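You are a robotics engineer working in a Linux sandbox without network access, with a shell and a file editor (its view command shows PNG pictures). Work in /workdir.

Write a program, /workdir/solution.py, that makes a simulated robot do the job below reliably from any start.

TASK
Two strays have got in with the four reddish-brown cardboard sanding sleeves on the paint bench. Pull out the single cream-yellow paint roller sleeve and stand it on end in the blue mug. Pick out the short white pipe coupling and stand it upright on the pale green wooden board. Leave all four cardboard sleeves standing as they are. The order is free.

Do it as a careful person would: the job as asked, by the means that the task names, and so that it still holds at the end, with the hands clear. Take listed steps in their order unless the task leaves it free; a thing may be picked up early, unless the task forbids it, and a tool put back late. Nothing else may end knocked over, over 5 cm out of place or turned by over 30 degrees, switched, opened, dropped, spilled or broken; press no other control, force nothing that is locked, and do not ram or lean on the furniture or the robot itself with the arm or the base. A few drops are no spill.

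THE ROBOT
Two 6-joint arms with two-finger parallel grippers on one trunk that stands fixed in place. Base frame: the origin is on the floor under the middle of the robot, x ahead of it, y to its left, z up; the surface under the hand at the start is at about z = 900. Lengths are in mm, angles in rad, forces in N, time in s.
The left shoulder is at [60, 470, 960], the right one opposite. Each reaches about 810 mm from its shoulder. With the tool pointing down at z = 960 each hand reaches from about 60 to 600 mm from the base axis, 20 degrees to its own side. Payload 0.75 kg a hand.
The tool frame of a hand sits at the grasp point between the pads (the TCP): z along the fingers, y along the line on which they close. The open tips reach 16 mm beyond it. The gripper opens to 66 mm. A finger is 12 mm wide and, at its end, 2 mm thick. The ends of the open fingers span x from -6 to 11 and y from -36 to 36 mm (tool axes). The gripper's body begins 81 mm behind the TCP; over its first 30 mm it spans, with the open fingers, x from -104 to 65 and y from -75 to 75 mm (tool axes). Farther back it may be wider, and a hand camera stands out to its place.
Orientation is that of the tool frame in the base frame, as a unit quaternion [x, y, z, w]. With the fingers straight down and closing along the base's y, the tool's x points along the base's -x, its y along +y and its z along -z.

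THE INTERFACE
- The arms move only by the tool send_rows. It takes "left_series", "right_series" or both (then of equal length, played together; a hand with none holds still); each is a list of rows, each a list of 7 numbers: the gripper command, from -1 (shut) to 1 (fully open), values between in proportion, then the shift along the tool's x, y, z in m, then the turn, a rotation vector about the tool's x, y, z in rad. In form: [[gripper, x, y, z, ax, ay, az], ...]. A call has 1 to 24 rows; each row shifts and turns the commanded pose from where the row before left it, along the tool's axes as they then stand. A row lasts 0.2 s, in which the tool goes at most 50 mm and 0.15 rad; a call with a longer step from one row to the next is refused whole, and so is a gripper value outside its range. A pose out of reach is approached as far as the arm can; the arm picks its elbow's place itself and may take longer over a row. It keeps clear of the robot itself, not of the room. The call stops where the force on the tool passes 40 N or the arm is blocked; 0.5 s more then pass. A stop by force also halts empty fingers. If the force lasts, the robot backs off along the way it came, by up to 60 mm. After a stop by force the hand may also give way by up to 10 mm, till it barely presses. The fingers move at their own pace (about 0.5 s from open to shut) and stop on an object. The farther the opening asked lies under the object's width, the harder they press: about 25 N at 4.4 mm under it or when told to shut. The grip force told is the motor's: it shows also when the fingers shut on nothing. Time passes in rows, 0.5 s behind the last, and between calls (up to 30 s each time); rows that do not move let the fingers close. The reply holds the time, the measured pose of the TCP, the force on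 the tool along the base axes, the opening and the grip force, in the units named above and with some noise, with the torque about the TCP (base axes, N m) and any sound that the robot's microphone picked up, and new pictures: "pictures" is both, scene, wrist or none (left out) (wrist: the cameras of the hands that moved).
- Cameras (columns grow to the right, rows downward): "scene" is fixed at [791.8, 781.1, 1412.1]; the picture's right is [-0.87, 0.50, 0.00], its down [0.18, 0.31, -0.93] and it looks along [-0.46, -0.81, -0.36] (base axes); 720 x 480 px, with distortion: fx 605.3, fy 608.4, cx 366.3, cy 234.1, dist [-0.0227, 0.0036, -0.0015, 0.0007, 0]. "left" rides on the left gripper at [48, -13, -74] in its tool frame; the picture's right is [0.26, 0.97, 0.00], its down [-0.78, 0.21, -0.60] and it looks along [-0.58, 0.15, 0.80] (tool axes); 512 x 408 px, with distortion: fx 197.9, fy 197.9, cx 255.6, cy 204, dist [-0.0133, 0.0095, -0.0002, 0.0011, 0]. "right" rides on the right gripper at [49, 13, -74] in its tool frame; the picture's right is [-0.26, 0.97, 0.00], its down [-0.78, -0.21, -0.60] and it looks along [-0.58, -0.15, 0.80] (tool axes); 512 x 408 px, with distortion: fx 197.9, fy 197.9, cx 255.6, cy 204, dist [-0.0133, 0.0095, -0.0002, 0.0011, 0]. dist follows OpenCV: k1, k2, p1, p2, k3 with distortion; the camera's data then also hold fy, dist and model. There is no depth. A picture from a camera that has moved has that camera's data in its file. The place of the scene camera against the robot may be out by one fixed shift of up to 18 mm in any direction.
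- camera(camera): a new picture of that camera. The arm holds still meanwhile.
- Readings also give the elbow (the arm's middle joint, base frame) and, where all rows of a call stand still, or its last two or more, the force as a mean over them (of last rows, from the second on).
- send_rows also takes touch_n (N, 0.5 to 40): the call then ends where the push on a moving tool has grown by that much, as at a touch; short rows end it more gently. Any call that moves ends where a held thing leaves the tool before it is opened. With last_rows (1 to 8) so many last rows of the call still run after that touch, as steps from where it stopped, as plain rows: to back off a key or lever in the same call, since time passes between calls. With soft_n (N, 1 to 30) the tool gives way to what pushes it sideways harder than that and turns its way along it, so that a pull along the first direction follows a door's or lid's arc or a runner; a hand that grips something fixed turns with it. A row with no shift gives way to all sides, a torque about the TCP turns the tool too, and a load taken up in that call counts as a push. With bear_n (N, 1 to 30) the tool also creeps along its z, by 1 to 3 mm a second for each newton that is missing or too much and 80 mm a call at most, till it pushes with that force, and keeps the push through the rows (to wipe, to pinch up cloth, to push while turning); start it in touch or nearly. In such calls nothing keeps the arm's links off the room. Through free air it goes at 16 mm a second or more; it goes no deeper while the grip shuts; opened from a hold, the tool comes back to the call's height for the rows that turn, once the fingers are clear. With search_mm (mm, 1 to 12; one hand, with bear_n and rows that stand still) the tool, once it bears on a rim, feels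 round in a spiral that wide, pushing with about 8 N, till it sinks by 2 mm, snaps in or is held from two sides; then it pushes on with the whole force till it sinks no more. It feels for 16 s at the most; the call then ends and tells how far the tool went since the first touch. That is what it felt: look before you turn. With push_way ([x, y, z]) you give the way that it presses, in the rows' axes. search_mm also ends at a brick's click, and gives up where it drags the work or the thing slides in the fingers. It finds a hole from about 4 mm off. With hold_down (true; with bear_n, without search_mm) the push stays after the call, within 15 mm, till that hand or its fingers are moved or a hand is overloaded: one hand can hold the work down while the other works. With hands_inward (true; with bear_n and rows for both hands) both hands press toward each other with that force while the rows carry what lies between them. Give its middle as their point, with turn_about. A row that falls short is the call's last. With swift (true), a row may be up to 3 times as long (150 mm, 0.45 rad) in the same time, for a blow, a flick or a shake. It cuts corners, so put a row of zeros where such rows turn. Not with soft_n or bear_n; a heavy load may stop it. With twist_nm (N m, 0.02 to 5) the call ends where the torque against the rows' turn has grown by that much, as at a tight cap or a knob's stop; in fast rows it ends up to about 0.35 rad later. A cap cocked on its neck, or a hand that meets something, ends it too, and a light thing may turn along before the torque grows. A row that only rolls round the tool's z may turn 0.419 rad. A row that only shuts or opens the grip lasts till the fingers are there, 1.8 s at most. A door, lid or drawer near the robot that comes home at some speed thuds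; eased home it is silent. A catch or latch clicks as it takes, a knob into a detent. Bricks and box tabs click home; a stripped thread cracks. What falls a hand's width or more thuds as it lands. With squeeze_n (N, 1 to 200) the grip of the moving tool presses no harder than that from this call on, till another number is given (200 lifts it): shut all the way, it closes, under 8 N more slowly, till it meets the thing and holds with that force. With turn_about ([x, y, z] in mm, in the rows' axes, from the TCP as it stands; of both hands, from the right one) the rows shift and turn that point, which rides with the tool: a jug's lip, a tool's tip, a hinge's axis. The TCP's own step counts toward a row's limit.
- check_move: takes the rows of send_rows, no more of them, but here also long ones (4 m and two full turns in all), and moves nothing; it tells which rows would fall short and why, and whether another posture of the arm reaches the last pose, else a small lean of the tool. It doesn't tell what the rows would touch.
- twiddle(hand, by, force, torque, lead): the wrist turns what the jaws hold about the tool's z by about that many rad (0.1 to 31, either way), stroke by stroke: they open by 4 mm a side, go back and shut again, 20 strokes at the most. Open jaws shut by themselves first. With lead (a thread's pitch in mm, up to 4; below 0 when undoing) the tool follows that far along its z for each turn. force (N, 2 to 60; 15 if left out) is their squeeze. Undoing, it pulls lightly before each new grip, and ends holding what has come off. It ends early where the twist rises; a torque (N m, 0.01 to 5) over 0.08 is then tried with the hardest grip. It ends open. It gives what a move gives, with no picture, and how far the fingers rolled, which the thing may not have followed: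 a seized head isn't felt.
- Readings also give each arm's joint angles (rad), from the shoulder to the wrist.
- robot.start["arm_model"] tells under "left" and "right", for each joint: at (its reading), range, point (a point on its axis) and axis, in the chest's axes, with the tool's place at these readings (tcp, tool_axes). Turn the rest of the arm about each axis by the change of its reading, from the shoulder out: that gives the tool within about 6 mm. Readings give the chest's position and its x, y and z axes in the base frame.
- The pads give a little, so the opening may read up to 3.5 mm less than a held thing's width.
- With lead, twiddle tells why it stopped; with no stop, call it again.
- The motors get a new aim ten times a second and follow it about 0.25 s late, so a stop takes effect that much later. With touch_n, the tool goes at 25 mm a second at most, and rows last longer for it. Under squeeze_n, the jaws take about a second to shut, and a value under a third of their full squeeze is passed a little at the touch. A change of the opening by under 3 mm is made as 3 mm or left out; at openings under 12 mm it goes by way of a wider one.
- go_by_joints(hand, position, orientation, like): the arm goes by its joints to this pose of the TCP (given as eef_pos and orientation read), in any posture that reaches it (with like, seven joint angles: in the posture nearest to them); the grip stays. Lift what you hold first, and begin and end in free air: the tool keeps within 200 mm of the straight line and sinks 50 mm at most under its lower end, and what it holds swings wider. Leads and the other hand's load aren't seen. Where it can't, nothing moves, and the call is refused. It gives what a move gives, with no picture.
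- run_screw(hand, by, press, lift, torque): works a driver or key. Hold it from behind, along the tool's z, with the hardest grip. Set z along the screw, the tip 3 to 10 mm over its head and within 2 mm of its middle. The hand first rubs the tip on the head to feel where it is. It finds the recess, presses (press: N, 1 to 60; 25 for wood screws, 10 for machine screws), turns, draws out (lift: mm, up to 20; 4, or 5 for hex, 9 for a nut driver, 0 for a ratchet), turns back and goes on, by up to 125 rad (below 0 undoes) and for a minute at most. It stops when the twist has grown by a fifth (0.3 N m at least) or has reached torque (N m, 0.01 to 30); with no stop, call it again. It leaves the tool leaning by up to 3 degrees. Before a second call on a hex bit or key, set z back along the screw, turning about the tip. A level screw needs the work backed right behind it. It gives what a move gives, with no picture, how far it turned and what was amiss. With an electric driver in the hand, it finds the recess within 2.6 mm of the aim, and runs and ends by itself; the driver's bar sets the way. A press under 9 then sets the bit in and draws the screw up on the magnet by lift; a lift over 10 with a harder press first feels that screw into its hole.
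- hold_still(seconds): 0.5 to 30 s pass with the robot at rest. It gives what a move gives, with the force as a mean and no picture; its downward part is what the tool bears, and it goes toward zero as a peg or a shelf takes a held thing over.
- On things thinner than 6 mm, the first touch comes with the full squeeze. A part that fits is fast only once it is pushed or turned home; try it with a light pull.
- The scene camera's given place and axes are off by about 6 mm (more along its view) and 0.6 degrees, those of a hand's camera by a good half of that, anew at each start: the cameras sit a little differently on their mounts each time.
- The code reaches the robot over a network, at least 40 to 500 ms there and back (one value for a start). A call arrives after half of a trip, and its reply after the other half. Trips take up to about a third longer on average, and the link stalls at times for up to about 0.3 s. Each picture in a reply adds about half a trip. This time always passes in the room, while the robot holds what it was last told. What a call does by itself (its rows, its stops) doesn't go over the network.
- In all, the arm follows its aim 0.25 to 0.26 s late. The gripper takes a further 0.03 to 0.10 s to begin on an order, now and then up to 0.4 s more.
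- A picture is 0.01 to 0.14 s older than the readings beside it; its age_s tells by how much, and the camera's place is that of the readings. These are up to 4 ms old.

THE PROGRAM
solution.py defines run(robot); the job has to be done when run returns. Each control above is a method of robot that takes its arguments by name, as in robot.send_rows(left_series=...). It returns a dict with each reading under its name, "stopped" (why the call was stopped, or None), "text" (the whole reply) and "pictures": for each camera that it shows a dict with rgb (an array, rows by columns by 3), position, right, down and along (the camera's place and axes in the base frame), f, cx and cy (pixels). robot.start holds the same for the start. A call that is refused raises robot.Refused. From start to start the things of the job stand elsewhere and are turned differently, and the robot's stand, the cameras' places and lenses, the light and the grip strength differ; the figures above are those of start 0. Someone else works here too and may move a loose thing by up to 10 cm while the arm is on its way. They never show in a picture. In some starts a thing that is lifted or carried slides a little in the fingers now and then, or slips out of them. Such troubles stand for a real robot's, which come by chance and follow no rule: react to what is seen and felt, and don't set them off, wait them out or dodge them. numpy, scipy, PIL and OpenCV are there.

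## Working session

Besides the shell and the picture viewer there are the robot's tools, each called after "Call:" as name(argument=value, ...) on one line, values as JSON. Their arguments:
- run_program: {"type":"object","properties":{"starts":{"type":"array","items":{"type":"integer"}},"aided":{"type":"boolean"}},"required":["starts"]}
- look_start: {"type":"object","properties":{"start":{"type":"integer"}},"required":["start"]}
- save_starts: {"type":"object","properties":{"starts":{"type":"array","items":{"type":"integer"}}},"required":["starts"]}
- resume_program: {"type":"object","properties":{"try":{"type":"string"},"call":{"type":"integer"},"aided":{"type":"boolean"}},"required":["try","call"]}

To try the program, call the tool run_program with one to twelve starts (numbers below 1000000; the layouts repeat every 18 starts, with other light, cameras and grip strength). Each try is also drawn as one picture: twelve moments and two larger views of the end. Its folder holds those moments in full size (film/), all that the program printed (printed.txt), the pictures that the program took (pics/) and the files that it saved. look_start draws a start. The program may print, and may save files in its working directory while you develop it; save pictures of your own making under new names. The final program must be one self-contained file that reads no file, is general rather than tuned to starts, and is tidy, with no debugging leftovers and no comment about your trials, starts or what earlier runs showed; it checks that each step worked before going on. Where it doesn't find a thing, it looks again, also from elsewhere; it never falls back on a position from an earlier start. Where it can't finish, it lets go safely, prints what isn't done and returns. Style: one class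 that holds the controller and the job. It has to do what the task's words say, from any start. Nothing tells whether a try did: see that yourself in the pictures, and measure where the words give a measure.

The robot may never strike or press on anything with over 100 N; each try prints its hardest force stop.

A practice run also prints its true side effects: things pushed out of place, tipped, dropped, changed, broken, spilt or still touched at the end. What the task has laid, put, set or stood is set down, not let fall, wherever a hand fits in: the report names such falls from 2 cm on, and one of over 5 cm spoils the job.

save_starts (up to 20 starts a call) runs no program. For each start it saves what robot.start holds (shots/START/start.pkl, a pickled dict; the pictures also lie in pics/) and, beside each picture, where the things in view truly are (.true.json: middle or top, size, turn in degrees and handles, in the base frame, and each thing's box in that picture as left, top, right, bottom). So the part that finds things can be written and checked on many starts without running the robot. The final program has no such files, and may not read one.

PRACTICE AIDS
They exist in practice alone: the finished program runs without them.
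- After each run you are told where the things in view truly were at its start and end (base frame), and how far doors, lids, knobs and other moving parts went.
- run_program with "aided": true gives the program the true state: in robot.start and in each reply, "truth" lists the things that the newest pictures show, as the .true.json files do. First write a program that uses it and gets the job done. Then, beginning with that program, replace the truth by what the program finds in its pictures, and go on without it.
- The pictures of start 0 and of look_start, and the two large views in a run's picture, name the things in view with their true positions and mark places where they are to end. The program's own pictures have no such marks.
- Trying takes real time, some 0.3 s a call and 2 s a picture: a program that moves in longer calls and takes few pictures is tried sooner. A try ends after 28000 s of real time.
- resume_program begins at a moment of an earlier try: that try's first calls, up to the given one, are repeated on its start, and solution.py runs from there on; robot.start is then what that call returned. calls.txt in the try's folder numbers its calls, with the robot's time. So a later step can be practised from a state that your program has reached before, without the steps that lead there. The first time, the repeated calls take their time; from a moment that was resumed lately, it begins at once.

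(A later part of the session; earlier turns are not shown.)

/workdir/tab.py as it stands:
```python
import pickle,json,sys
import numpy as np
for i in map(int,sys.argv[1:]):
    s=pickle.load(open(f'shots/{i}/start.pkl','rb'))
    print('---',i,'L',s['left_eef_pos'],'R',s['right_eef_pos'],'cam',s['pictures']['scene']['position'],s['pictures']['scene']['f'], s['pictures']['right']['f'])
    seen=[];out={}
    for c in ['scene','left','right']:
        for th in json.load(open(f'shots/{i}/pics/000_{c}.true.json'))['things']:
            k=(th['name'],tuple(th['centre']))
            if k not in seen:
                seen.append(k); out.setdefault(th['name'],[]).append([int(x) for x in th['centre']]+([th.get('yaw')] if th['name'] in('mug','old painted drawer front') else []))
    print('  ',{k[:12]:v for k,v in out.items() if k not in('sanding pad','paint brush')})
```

View /workdir/start0/pics/000_scene.png

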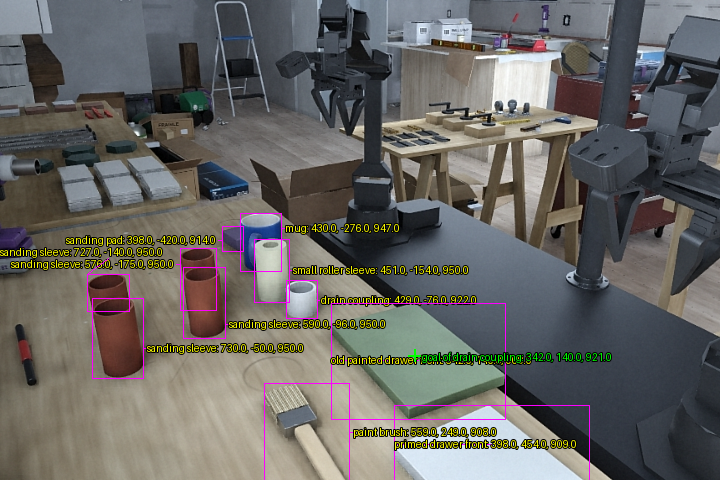

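```bash
cd /workdir; python3 tab.py $(seq 0 17); ls runs; ls runs/005_start0 runs/005_start0/pics | head -60; cat an4.py; cat an5.py | head -60
```

```text
--- 0 L [300.8, 470.0, 1179.1] R [272.7, -226.7, 1182.6] cam [ 791.8  781.1 1412.1] 605.3 197.9
   {'small roller': [[451, -154, 950]], 'mug': [[430, -276, 947, 56.0]], 'drain coupli': [[429, -76, 922]], 'old painted ': [[342, 140, 909, 89.0]], 'sanding slee': [[576, -175, 950], [590, -96, 950], [727, -140, 950], [730, -50, 950]], 'primed drawe': [[398, 454, 909]], 'open paint c': [[638, 434, 937]]}
--- 1 L [300.5, 470.2, 1158.7] R [224.8, -683.9, 1176.8] cam [ 474.7  949.6 1389.7] 621.4 197.9
   {'small roller': [[584, -164, 950]], 'mug': [[532, -287, 947, 31.0]], 'drain coupli': [[562, -40, 922]], 'old painted ': [[476, 204, 909, -97.0]], 'sanding slee': [[797, -210, 950], [735, 19, 950], [846, -44, 950], [849, 144, 950]], 'primed drawe': [[575, 550, 909]]}
--- 2 L [259.4, 129.5, 1181.9] R [300.6, -470.3, 1157.8] cam [ 840.3 1165.8 1323.5] 632.8 197.9
   {'small roller': [[417, -17, 950]], 'mug': [[424, -143, 947, 152.0]], 'drain coupli': [[571, 70, 922]], 'old painted ': [[401, 288, 909, 100.0]], 'sanding slee': [[583, -64, 950], [652, 50, 950], [741, 10, 950], [691, 193, 950]]}
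--- 3 L [301.3, 469.4, 1176.8] R [243.5, -668.0, 1173.3] cam [ 509.  1688.  1480.8] 632.8 197.9
   {'small roller': [[551, -110, 950]], 'mug': [[633, -266, 947, -120.0]], 'drain coupli': [[640, 22, 922]], 'old painted ': [[493, 237, 909, 33.0]], 'sanding slee': [[706, -107, 950], [731, -23, 950], [816, -60, 950], [780, 169, 950]], 'primed drawe': [[544, 550, 909]]}
--- 4 L [300.4, 470.1, 1178.4] R [251.7, -145.0, 1181.8] cam [ 509.4 1283.4 1361.9] 632.8 197.9
   {'small roller': [[447, -125, 950]], 'mug': [[395, -248, 947, -91.0]], 'drain coupli': [[439, 94, 922]], 'old painted ': [[380, 239, 909, -170.0]], 'sanding slee': [[564, -166, 950], [623, 13, 950], [719, -61, 950], [671, 108, 950]], 'primed drawe': [[398, 505, 909]], 'open paint c': [[638, 485, 937]]}
--- 5 L [262.9, 123.3, 1181.9] R [260.4, -128.1, 1181.3] cam [ 463.   814.6 1394.9] 486.2 197.9
   {'small roller': [[442, -74, 950]], 'mug': [[412, -210, 947, -103.0]], 'drain coupli': [[395, 28, 922]], 'old painted ': [[393, 280, 909, -2.0]], 'sanding slee': [[561, -57, 950], [561, 41, 950], [661, -22, 950], [683, 157, 950]]}
--- 6 L [300.2, 469.8, 1157.3] R [300.4, -189.7, 1182.8] cam [  487.8 -1447.8  1722.2] 632.8 197.9
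   {'small roller': [[449, -130, 950]], 'mug': [[418, -276, 947, -139.0]], 'drain coupli': [[420, 77, 922]], 'old painted ': [[439, 230, 909, -1.0]], 'sanding slee': [[633, -132, 950], [640, -47, 950], [720, -107, 950], [744, 94, 950]], 'primed drawe': [[448, 503, 909]], 'grout sponge': [[428, 830, 916]]}
--- 7 L [300.6, 469.8, 1158.4] R [235.3, -676.3, 1176.2] cam [ 754.4 1301.7 1410.2] 632.8 197.9
   {'small roller': [[631, -145, 950]], 'mug': [[560, -354, 947, -70.0]], 'drain coupli': [[667, 49, 922]], 'old painted ': [[529, 218, 909, 174.0]], 'sanding slee': [[732, -138, 950], [717, -43, 950], [870, -75, 950], [768, 93, 950]], 'primed drawe': [[556, 500, 909]], 'grout sponge': [[478, 780, 916]]}
--- 8 L [256.8, 134.8, 1181.5] R [268.1, -112.0, 1181.0] cam [ 898.1  725.4 1290.4] 543.9 197.9
   {'small roller': [[409, -13, 950]], 'mug': [[490, -144, 947, 179.0]], 'drain coupli': [[522, 82, 922]], 'old painted ': [[423, 255, 909, 10.0]], 'sanding slee': [[639, -31, 950], [650, 50, 950], [744, 16, 950], [680, 215, 950]]}
--- 9 L [300.7, 470.0, 1178.1] R [262.2, -124.2, 1182.0] cam [ 258.9 -668.6 1351.9] 613.9 197.9
   {'small roller': [[537, -91, 950]], 'mug': [[541, -191, 947, -171.0]], 'drain coupli': [[519, 68, 922]], 'old painted ': [[510, 255, 909, 180.0]], 'sanding slee': [[655, -91, 950], [657, -10, 950], [770, -65, 950], [845, 43, 950]], 'primed drawe': [[498, 545, 909]]}
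--- 10 L [300.2, 189.1, 1181.9] R [300.3, -470.1, 1158.0] cam [ 395.1 1632.3 1421.9] 632.8 197.9
   {'small roller': [[455, 22, 950]], 'mug': [[448, -110, 947, -149.0]], 'drain coupli': [[474, 115, 922]], 'old painted ': [[434, 354, 909, 178.0]], 'sanding slee': [[625, -11, 950], [640, 81, 950], [720, 21, 950], [811, 136, 950]]}
--- 11 L [300.2, 469.9, 1157.9] R [306.6, -178.2, 1182.0] cam [ 918.6 -706.3 1253.6] 632.8 197.9
   {'small roller': [[452, -85, 950]], 'mug': [[477, -291, 947, -61.0]], 'drain coupli': [[453, 67, 922]], 'old painted ': [[474, 260, 909, -180.0]], 'sanding slee': [[608, -141, 950], [616, -4, 950], [737, -45, 950], [702, 177, 950]], 'primed drawe': [[462, 550, 909]]}
--- 12 L [284.1, 212.4, 1182.9] R [300.8, -470.4, 1158.5] cam [-347.5  478.7 1335.1] 612.4 197.9
   {'small roller': [[371, -12, 950]], 'mug': [[464, -107, 947, -7.0]], 'drain coupli': [[338, 174, 922]], 'old painted ': [[410, 350, 909, -180.0]], 'sanding slee': [[571, -20, 950], [590, 90, 950], [685, 41, 950], [689, 179, 950]], 'subway tile': [[505, -653, 939], [507, -654, 931], [504, -655, 923], [508, -654, 915], [602, -656, 939], [604, -654, 931], [603, -655, 923]]}
--- 13 L [300.8, 469.9, 1179.9] R [301.9, -185.5, 1182.0] cam [ 466.3 1290.6 1377.3] 632.8 197.9
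   {'small roller': [[550, -159, 950]], 'mug': [[531, -309, 947, 47.0]], 'drain coupli': [[627, -21, 922]], 'old painted ': [[476, 144, 909, -164.0]], 'sanding slee': [[681, -188, 950], [720, -22, 950], [849, -85, 950], [777, 91, 950]], 'primed drawe': [[528, 500, 909]], 'grout sponge': [[428, 780, 916]]}
--- 14 L [300.8, 470.5, 1177.7] R [303.2, -183.4, 1181.9] cam [ 759.1  883.3 1364.8] 618.6 197.9
   {'small roller': [[516, -122, 950]], 'mug': [[382, -151, 947, 128.0]], 'drain coupli': [[529, 22, 922]], 'old painted ': [[431, 194, 909, 93.0]], 'sanding slee': [[637, -186, 950], [604, 26, 950], [704, -46, 950], [669, 113, 950]], 'primed drawe': [[448, 516, 909]]}
--- 15 L [300.3, 470.1, 1179.4] R [304.2, -182.0, 1182.3] cam [ 357.6 1277.1 1349.5] 632.8 197.9
   {'small roller': [[474, -142, 950]], 'mug': [[414, -261, 947, 126.0]], 'drain coupli': [[502, -49, 922]], 'old painted ': [[427, 111, 909, -167.0]], 'sanding slee': [[621, -173, 950], [629, -26, 950], [746, -123, 950], [707, 69, 950]], 'primed drawe': [[448, 468, 909]]}
--- 16 L [256.3, 136.8, 1181.8] R [300.7, -470.4, 1158.3] cam [ 593.7 1083.  1548.1] 632.8 197.9
   {'small roller': [[417, -15, 950]], 'mug': [[366, -166, 947, -123.0]], 'drain coupli': [[524, 121, 922]], 'old painted ': [[397, 260, 909, 0.0]], 'sanding slee': [[559, -154, 950], [625, 50, 950], [700, 17, 950], [652, 195, 950]]}
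--- 17 L [300.7, 469.9, 1179.1] R [270.3, -229.5, 1183.3] cam [ 950.7 1164.4 1474.4] 632.8 197.9
   {'small roller': [[552, -271, 950]], 'mug': [[442, -317, 947, -84.0]], 'drain coupli': [[530, -107, 922]], 'old painted ': [[442, 48, 909, -178.0]], 'sanding slee': [[594, -354, 950], [639, -186, 950], [734, -269, 950], [781, -63, 950]], 'primed drawe': [[448, 343, 909]], 'grout sponge': [[428, 780, 916]]}
002_start0
005_start0
005_start1
005_start4
005_start9
006_start21
006_start7
runs/005_start0:
calls.txt
film
film.png
log.pkl
pics
printed.txt
solution.py

runs/005_start0/pics:
000_left.json
000_left.png
000_right.json
000_right.png
000_scene.json
000_scene.png
003_right.json
003_right.png
005_right.json
005_right.png
006_right.json
006_right.png
007_right.json
007_right.png
009_right.json
009_right.png
010_right.json
010_right.png
011_right.json
011_right.png
013_right.json
013_right.png
014_right.json
014_right.png
015_right.json
015_right.png
016_right.json
016_right.png
018_right.json
018_right.png
019_right.json
019_right.png
020_right.json
020_right.png
023_left.json
023_left.png
025_left.json
025_left.png
026_left.json
026_left.png
027_left.json
027_left.png
029_left.json
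029_left.png
030_left.json
030_left.png
031_left.json
031_left.png
033_left.json
033_left.png
import pickle,sys
from lib import *
np.set_printoptions(suppress=True,linewidth=200,precision=2)
# finger model fit
def tips(v):
    pass
items=[]
for i in range(58):
    s=pickle.load(open(f'shots/{i}/start.pkl','rb'))
    for h in('left','right'):
        if abs(s[h+'_eef_pos'][1])<300: items.append((f'{i}{h}',h,s))
for d in('005_start0','005_start1','005_start4','005_start9'):
    for h,p,R,r in pickle.load(open(f'runs/{d}/log.pkl','rb'))[1:]:
        if h in r['pictures'] and r[h+'_width']>20: items.append((d+h,h,r))
V=[]
for key,h,r in items:
    v=make_view(r['pictures'][h]);p,R,_=read(r,h);v.eye0=R.T@(v.eye-p);v.axes0=R.T@v.axes;v.w=r[h+'_width'];v.key=key;v.h=h;V.append(v)
    for k in list(v.like):
        if k!='finger':del v.like[k]
for h in('left','right'):
    print(h,np.mean([v.eye0 for v in V if v.h==h],0),np.std([v.eye0 for v in V if v.h==h],0),np.std([v.axes0 for v in V if v.h==h],0).max())
# a(outer) , A end, a(inner), b, B end  (y beyond half the opening)
M=np.array([[4.8,0,16],[4.7,44,-20],[4.8,0,16],[-4.8,0,16],[-16.6,3.3,-20.]])+[3,0,0]
def fe(M,w):
    o=[]
    for s in(1,-1):
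        Q=(M+[0,w/2,0])*[1,s,1]
        for i,j,t,O in((0,1,np.linspace(.05,.6,10),[1,0,.3]),(2,3,np.linspace(.25,.75,4),[0,0,1]),(3,4,np.linspace(.1,.9,10),[-1,0,.3])):
            P=Q[i]+np.outer(t,Q[j]-Q[i]);W=np.zeros((len(t),5));W[:,i]=1-t;W[:,j]=t
            o.append((P,np.broadcast_to(unit(Q[j]-Q[i]),P.shape),np.broadcast_to(O,P.shape),W,np.full(len(t),s)))
    return [np.concatenate(x) for x in zip(*o)]
keys=sorted({v.key for v in V});X={k:np.zeros(6) for k in keys};M0=M.copy()
def setcam(v): v.eye=v.eye0+X[v.key][:3];v.axes=rot(X[v.key][3:])@v.axes0
for k in keys:
    v=[v for v in V if v.key==k][0];setcam(v);P,T,O,W,S=fe(M,v.w);uv,n=normals(v,P,T,O)
    D=np.mgrid[-12:12.1:1.,-12:12.1:1.,-12:12.1:1.].reshape(3,-1).T;U=project(v,P[None]-D[:,None])
    sc=(sample(v.like['finger'],U-2*n)-sample(v.like['finger'],U+2*n)).mean(1);X[k][:3]=D[sc.argmax()]
for it in range(12):
    N=15+6*len(keys);H=np.zeros((N,N));b=np.zeros(N);rr=[]
    for v in V:
        setcam(v);P,T,O,W,S=fe(M,v.w);uv,n=normals(v,P,T,O);off,ok,st=find_edges(v,'finger',uv,n,np.full(len(P),DARK),6 if it<5 else 2)
        g=pull(v,P,n);J=np.zeros((len(P),N));gs=g*np.c_[S*0+1,S,S*0+1];J[:,:15]=(W[:,:,None]*gs[:,None]).reshape(-1,15)
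        j=15+6*keys.index(v.key);J[:,j:j+3]=-g;J[:,j+3:j+6]=-np.cross(P-v.eye,g)
        w=ok/(1+(off/(2 if it<5 else .7))**2)/.5**2;H+=J.T@(J*w[:,None]);b+=J.T@(w*off);rr.append(off[ok])
    sig=np.r_[[2,2,.01,9,9,.01,2,.3,1,2,.3,1,9,9,.01],np.tile([3.5]*3+[.006]*3,len(keys))];cur=np.r_[(M-M0).ravel(),np.concatenate([X[k] for k in keys])]
    d=np.linalg.solve(H+np.diag(sig**-2.),b-cur*sig**-2.);M=M+d[:15].reshape(5,3)
    for i,k in enumerate(keys):X[k]+=d[15+6*i:21+6*i]
print(M,np.median(abs(np.concatenate(rr))),len(keys))
for h in('left','right'):
    A=np.array([X[k] for k in keys if k.endswith(h)])*[1,1,1,57.3,57.3,57.3];print(h,A.mean(0),A.std(0),abs(A).max(0))
pickle.dump((M,X),open('finger.pkl','wb'))
print({k:X[k]*[1,1,1,57.3,57.3,57.3] for k in keys if k.startswith('005')})
o=[]
for k in ['005_start0right','005_start4right','005_start1right','005_start1left','005_start9left','005_start9right']:
    v=[v for v in V if v.key==k][1];setcam(v);im=cv2.resize(((v.rgb[...,::-1]/255.)**.6*255).astype(np.uint8),None,fx=3,fy=3,interpolation=cv2.INTER_CUBIC)
    P,T,O,W,S=fe(M,v.w)
    for p in project(v,P): cv2.circle(im,tuple(np.round((p+.5)*3-.5).astype(int).tolist()),1,(0,0,255),-1)
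    o.append(im[360:840,270:1290])
cv2.imwrite('pics/a.png',np.vstack([np.hstack(o[i:i+2]) for i in (0,2,4)]))
import pickle
from lib import *
from scipy.optimize import least_squares
np.set_printoptions(suppress=True,linewidth=200,precision=2)
log=pickle.load(open('runs/005_start1/log.pkl','rb'))
r=[r for h,p,R,r in log[1:] if 'right' in r['pictures'] and r['right_width']>20][1];h='right'
v=make_view(r['pictures'][h]);p,R,_=read(r,h);e0=R.T@(v.eye-p);v.axes=R.T@v.axes;w=r['right_width'];print(w)
obs={-1:np.array([[186.7,174],[193.3,190],[90,225],[173,278]]),1:np.array([[317.7,140],[319.3,159.3],[430,142.7],[383,278]])}
def f(x):
    v.eye=e0+x[:3];M=np.array([[x[3],0,16],[x[4],0,16],[x[5],x[6],-20],[x[7],x[8],-20]]);o=[(x[3]+x[4])*1]
    for s in obs:
        U=project(v,(M+[0,w/2,0])*[1,s,1]);o+=list((U[:2]-obs[s][:2]).ravel())
        for i in(0,1):
            t=unit(U[i+2]-U[i]);d=obs[s][i+2]-U[i];o.append(t[0]*d[1]-t[1]*d[0])
    return o
s=least_squares(f,[0,0,0,6,-6,20,10,-20,2]);print(s.x,s.fun)
```

```bash
cd /workdir; python3 -c "
import cv2,numpy as np
ims=[cv2.imread(f'runs/005_start0/pics/{n}.png') for n in ['003_right','006_right','009_right','011_right','014_right','026_left']]
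cv2.imwrite('pics/a.png',np.vstack([np.hstack(ims[:3]),np.hstack(ims[3:])]))
"; cat runs/005_start0/solution.py | head -90; cat runs/005_start0/calls.txt | head -8
```

```text
import numpy as np, pickle
from scipy.spatial.transform import Rotation as Ro
DOWN=np.diag([-1.,1,-1])
def pose(az,tilt):
    return Ro.from_euler('z',az).as_matrix()@Ro.from_euler('y',-tilt).as_matrix()@DOWN
def run(robot):
    log=[('start',None,None,robot.start)]
    cmd={h:(np.array(robot.start[h+'_eef_pos']),Ro.from_quat(robot.start[h+'_orientation']).as_matrix()) for h in('left','right')}
    def go(h,p,R,g=1,pic=True):
        p0,R0=cmd[h]; rv=Ro.from_matrix(R0.T@R).as_rotvec()
        n=int(max(np.linalg.norm(p-p0)/30,np.linalg.norm(rv)/0.1))+1
        rows=[];pp,RR=p0,R0
        for i in range(1,n+1):
            p1=p0+(p-p0)*i/n;R1=R0@Ro.from_rotvec(rv*i/n).as_matrix()
            rows.append([g,*(RR.T@(p1-pp)/1000),*(rv/n)]);pp,RR=p1,R1
        rows.append([g,0,0,0,0,0,0])
        for k in range(0,len(rows),24):
            r=robot.send_rows(**{h+'_series':[[float(x) for x in w] for w in rows[k:k+24]]},pictures='wrist' if pic and k+24>=len(rows) else 'none')
        cmd[h]=(p,R)
        print(h,np.round(p),np.round(np.array(r[h+'_eef_pos'])-p,1),np.round(np.degrees(Ro.from_matrix(Ro.from_quat(r[h+'_orientation']).as_matrix()@R.T).as_rotvec()),1),r[h+'_contact_force'],r['stopped'])
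        log.append((h,p,R,r))
    T={}
    for t in robot.start['truth']: T[t['name']]=np.array(t['centre'])
    rng=np.random.default_rng(int(T['mug'][0]))
    for h,s in(('left',1),('right',-1)):
        go(h,np.array([300,s*470,1170.]),DOWN,pic=False)
    for h,s in(('right',-1),('left',1)):
        sh=np.array([60,s*470,960.])
        c=T['small roller sleeve'] if s<0 else T['drain coupling']
        k=0
        while k<14:
            p=np.array([c[0]+rng.uniform(-170,40),c[1]+rng.uniform(-50,50)+s*rng.uniform(0,100),rng.uniform(1045,1170)])
            az0=np.arctan2(*(p-sh)[1::-1])
            az=az0*rng.uniform(0,1.0); tilt=rng.uniform(-0.1,0.75)
            R=pose(az,tilt)
            if np.linalg.norm(p-200*R[:,2]-sh)>590: continue
            go(h,p,R,g=[1,1,0.4,1,-0.3][k%5]);k+=1
        go(h,np.array([300,s*470,1170.]),DOWN,pic=False)
    pickle.dump(log,open('log.pkl','wb'))
1 1.0 s send_rows
2 3.5 s send_rows
3 6.5 s send_rows
4 8.7 s send_rows
5 11.0 s send_rows
6 12.8 s send_rows
7 14.6 s send_rows
8 17.2 s send_rows
```

View /workdir/pics/a.png

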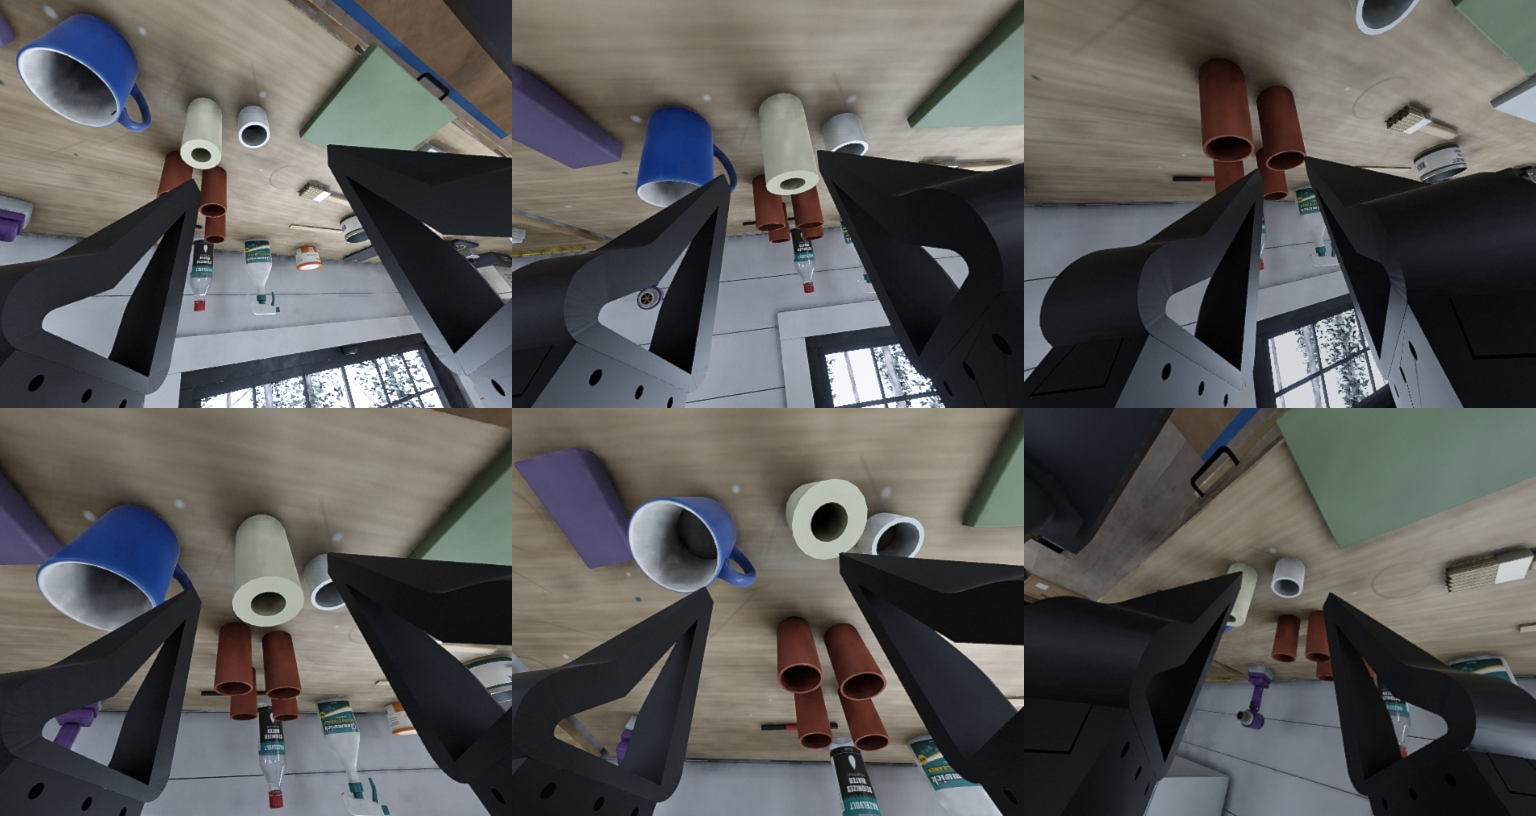

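```bash
cd /workdir; python3 -c "
import pickle,numpy as np
for i in (0,1,12,30,57):
    s=pickle.load(open(f'shots/{i}/start.pkl','rb'))
    print([ (k,s[k]) for k in s if 'chest' in k], s['arm_model']['left']['point'][1], s['arm_model']['right']['point'][1], s['pictures']['left']['right'])
print(list(s.keys()))
print(s['arm_model']['left'])
"
```

```text
[('chest position', [-0.0, 0.0, 959.9]), ('chest axes', [[1.0, -0.0004, 0.0], [0.0004, 1.0, 0.0], [0.0, 0.0, 1.0]])] [60.0, 470.0, 0.0] [60.0, -470.0, 0.0] [-2.551e-01  9.670e-01  6.000e-04]
[('chest position', [0.0, -0.1, 960.0]), ('chest axes', [[1.0, 0.0, 0.0], [0.0, 1.0, 0.0], [0.0, 0.0, 1.0]])] [60.0, 470.0, 0.0] [60.0, -470.0, 0.0] [-0.2597  0.9657  0.0013]
[('chest position', [-0.1, 0.0, 960.0]), ('chest axes', [[1.0, 0.0, 0.0], [0.0, 1.0, 0.0], [0.0, 0.0, 1.0]])] [60.0, 470.0, 0.0] [60.0, -470.0, 0.0] [-0.2571  0.9664  0.0056]
[('chest position', [-0.0, -0.1, 960.2]), ('chest axes', [[1.0, 0.0, 0.0], [0.0, 1.0, 0.0], [0.0, 0.0, 1.0]])] [60.0, 470.0, 0.0] [60.0, -470.0, 0.0] [-0.2568  0.9664  0.0079]
[('chest position', [-0.1, 0.1, 959.8]), ('chest axes', [[1.0, 0.0, 0.0], [0.0, 1.0, 0.0], [0.0, 0.0, 1.0]])] [60.0, 470.0, 0.0] [60.0, -470.0, 0.0] [-0.2561  0.9666  0.0114]
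['stopped', 'text', 'time_s', 'left_eef_pos', 'left_orientation', 'left_contact_force', 'left_wrist_torque', 'left_width', 'left_finger_force', 'left_joint angles', 'left_elbow', 'right_eef_pos', 'right_orientation', 'right_contact_force', 'right_wrist_torque', 'right_width', 'right_finger_force', 'right_joint angles', 'right_elbow', 'chest position', 'chest axes', 'pictures', 'arm_model']
{'at': [1.04441, 0.38205, 0.0, 0.60668, 0.0007, 2.16456, 1.04441], 'range': [[-3.05433, 3.05433], [-1.81514, 1.22173], [0.0, 0.0], [0.03491, 3.10669], [-3.05433, 3.05433], [-1.8326, 2.19911], [-3.05433, 3.05433]], 'point': [[60.0, 470.0, -48.0], [60.0, 470.0, 0.0], [60.0, 470.0, 0.0], [144.0, 325.5, 256.2], [227.9, 181.0, 366.1], [269.9, 108.8, 421.1], [269.2, 109.8, 316.3]], 'axis': [[0.0, 0.0, -1.0], [0.8646, 0.5024, 0.0], [0.0, 0.0, 0.0], [0.8646, 0.5024, 0.0], [-0.4197, 0.7223, -0.5497], [0.8649, 0.502, -0.0006], [0.0065, -0.0099, 0.9999]], 'slides': [False, False, False, False, False, False, False], 'tcp': [268.6, 110.8, 221.3], 'tool_axes': [[-1.0, -0.0003, 0.0057], [-0.0002, 1.0, 0.0099], [-0.0057, 0.0099, -0.9999]]}
```

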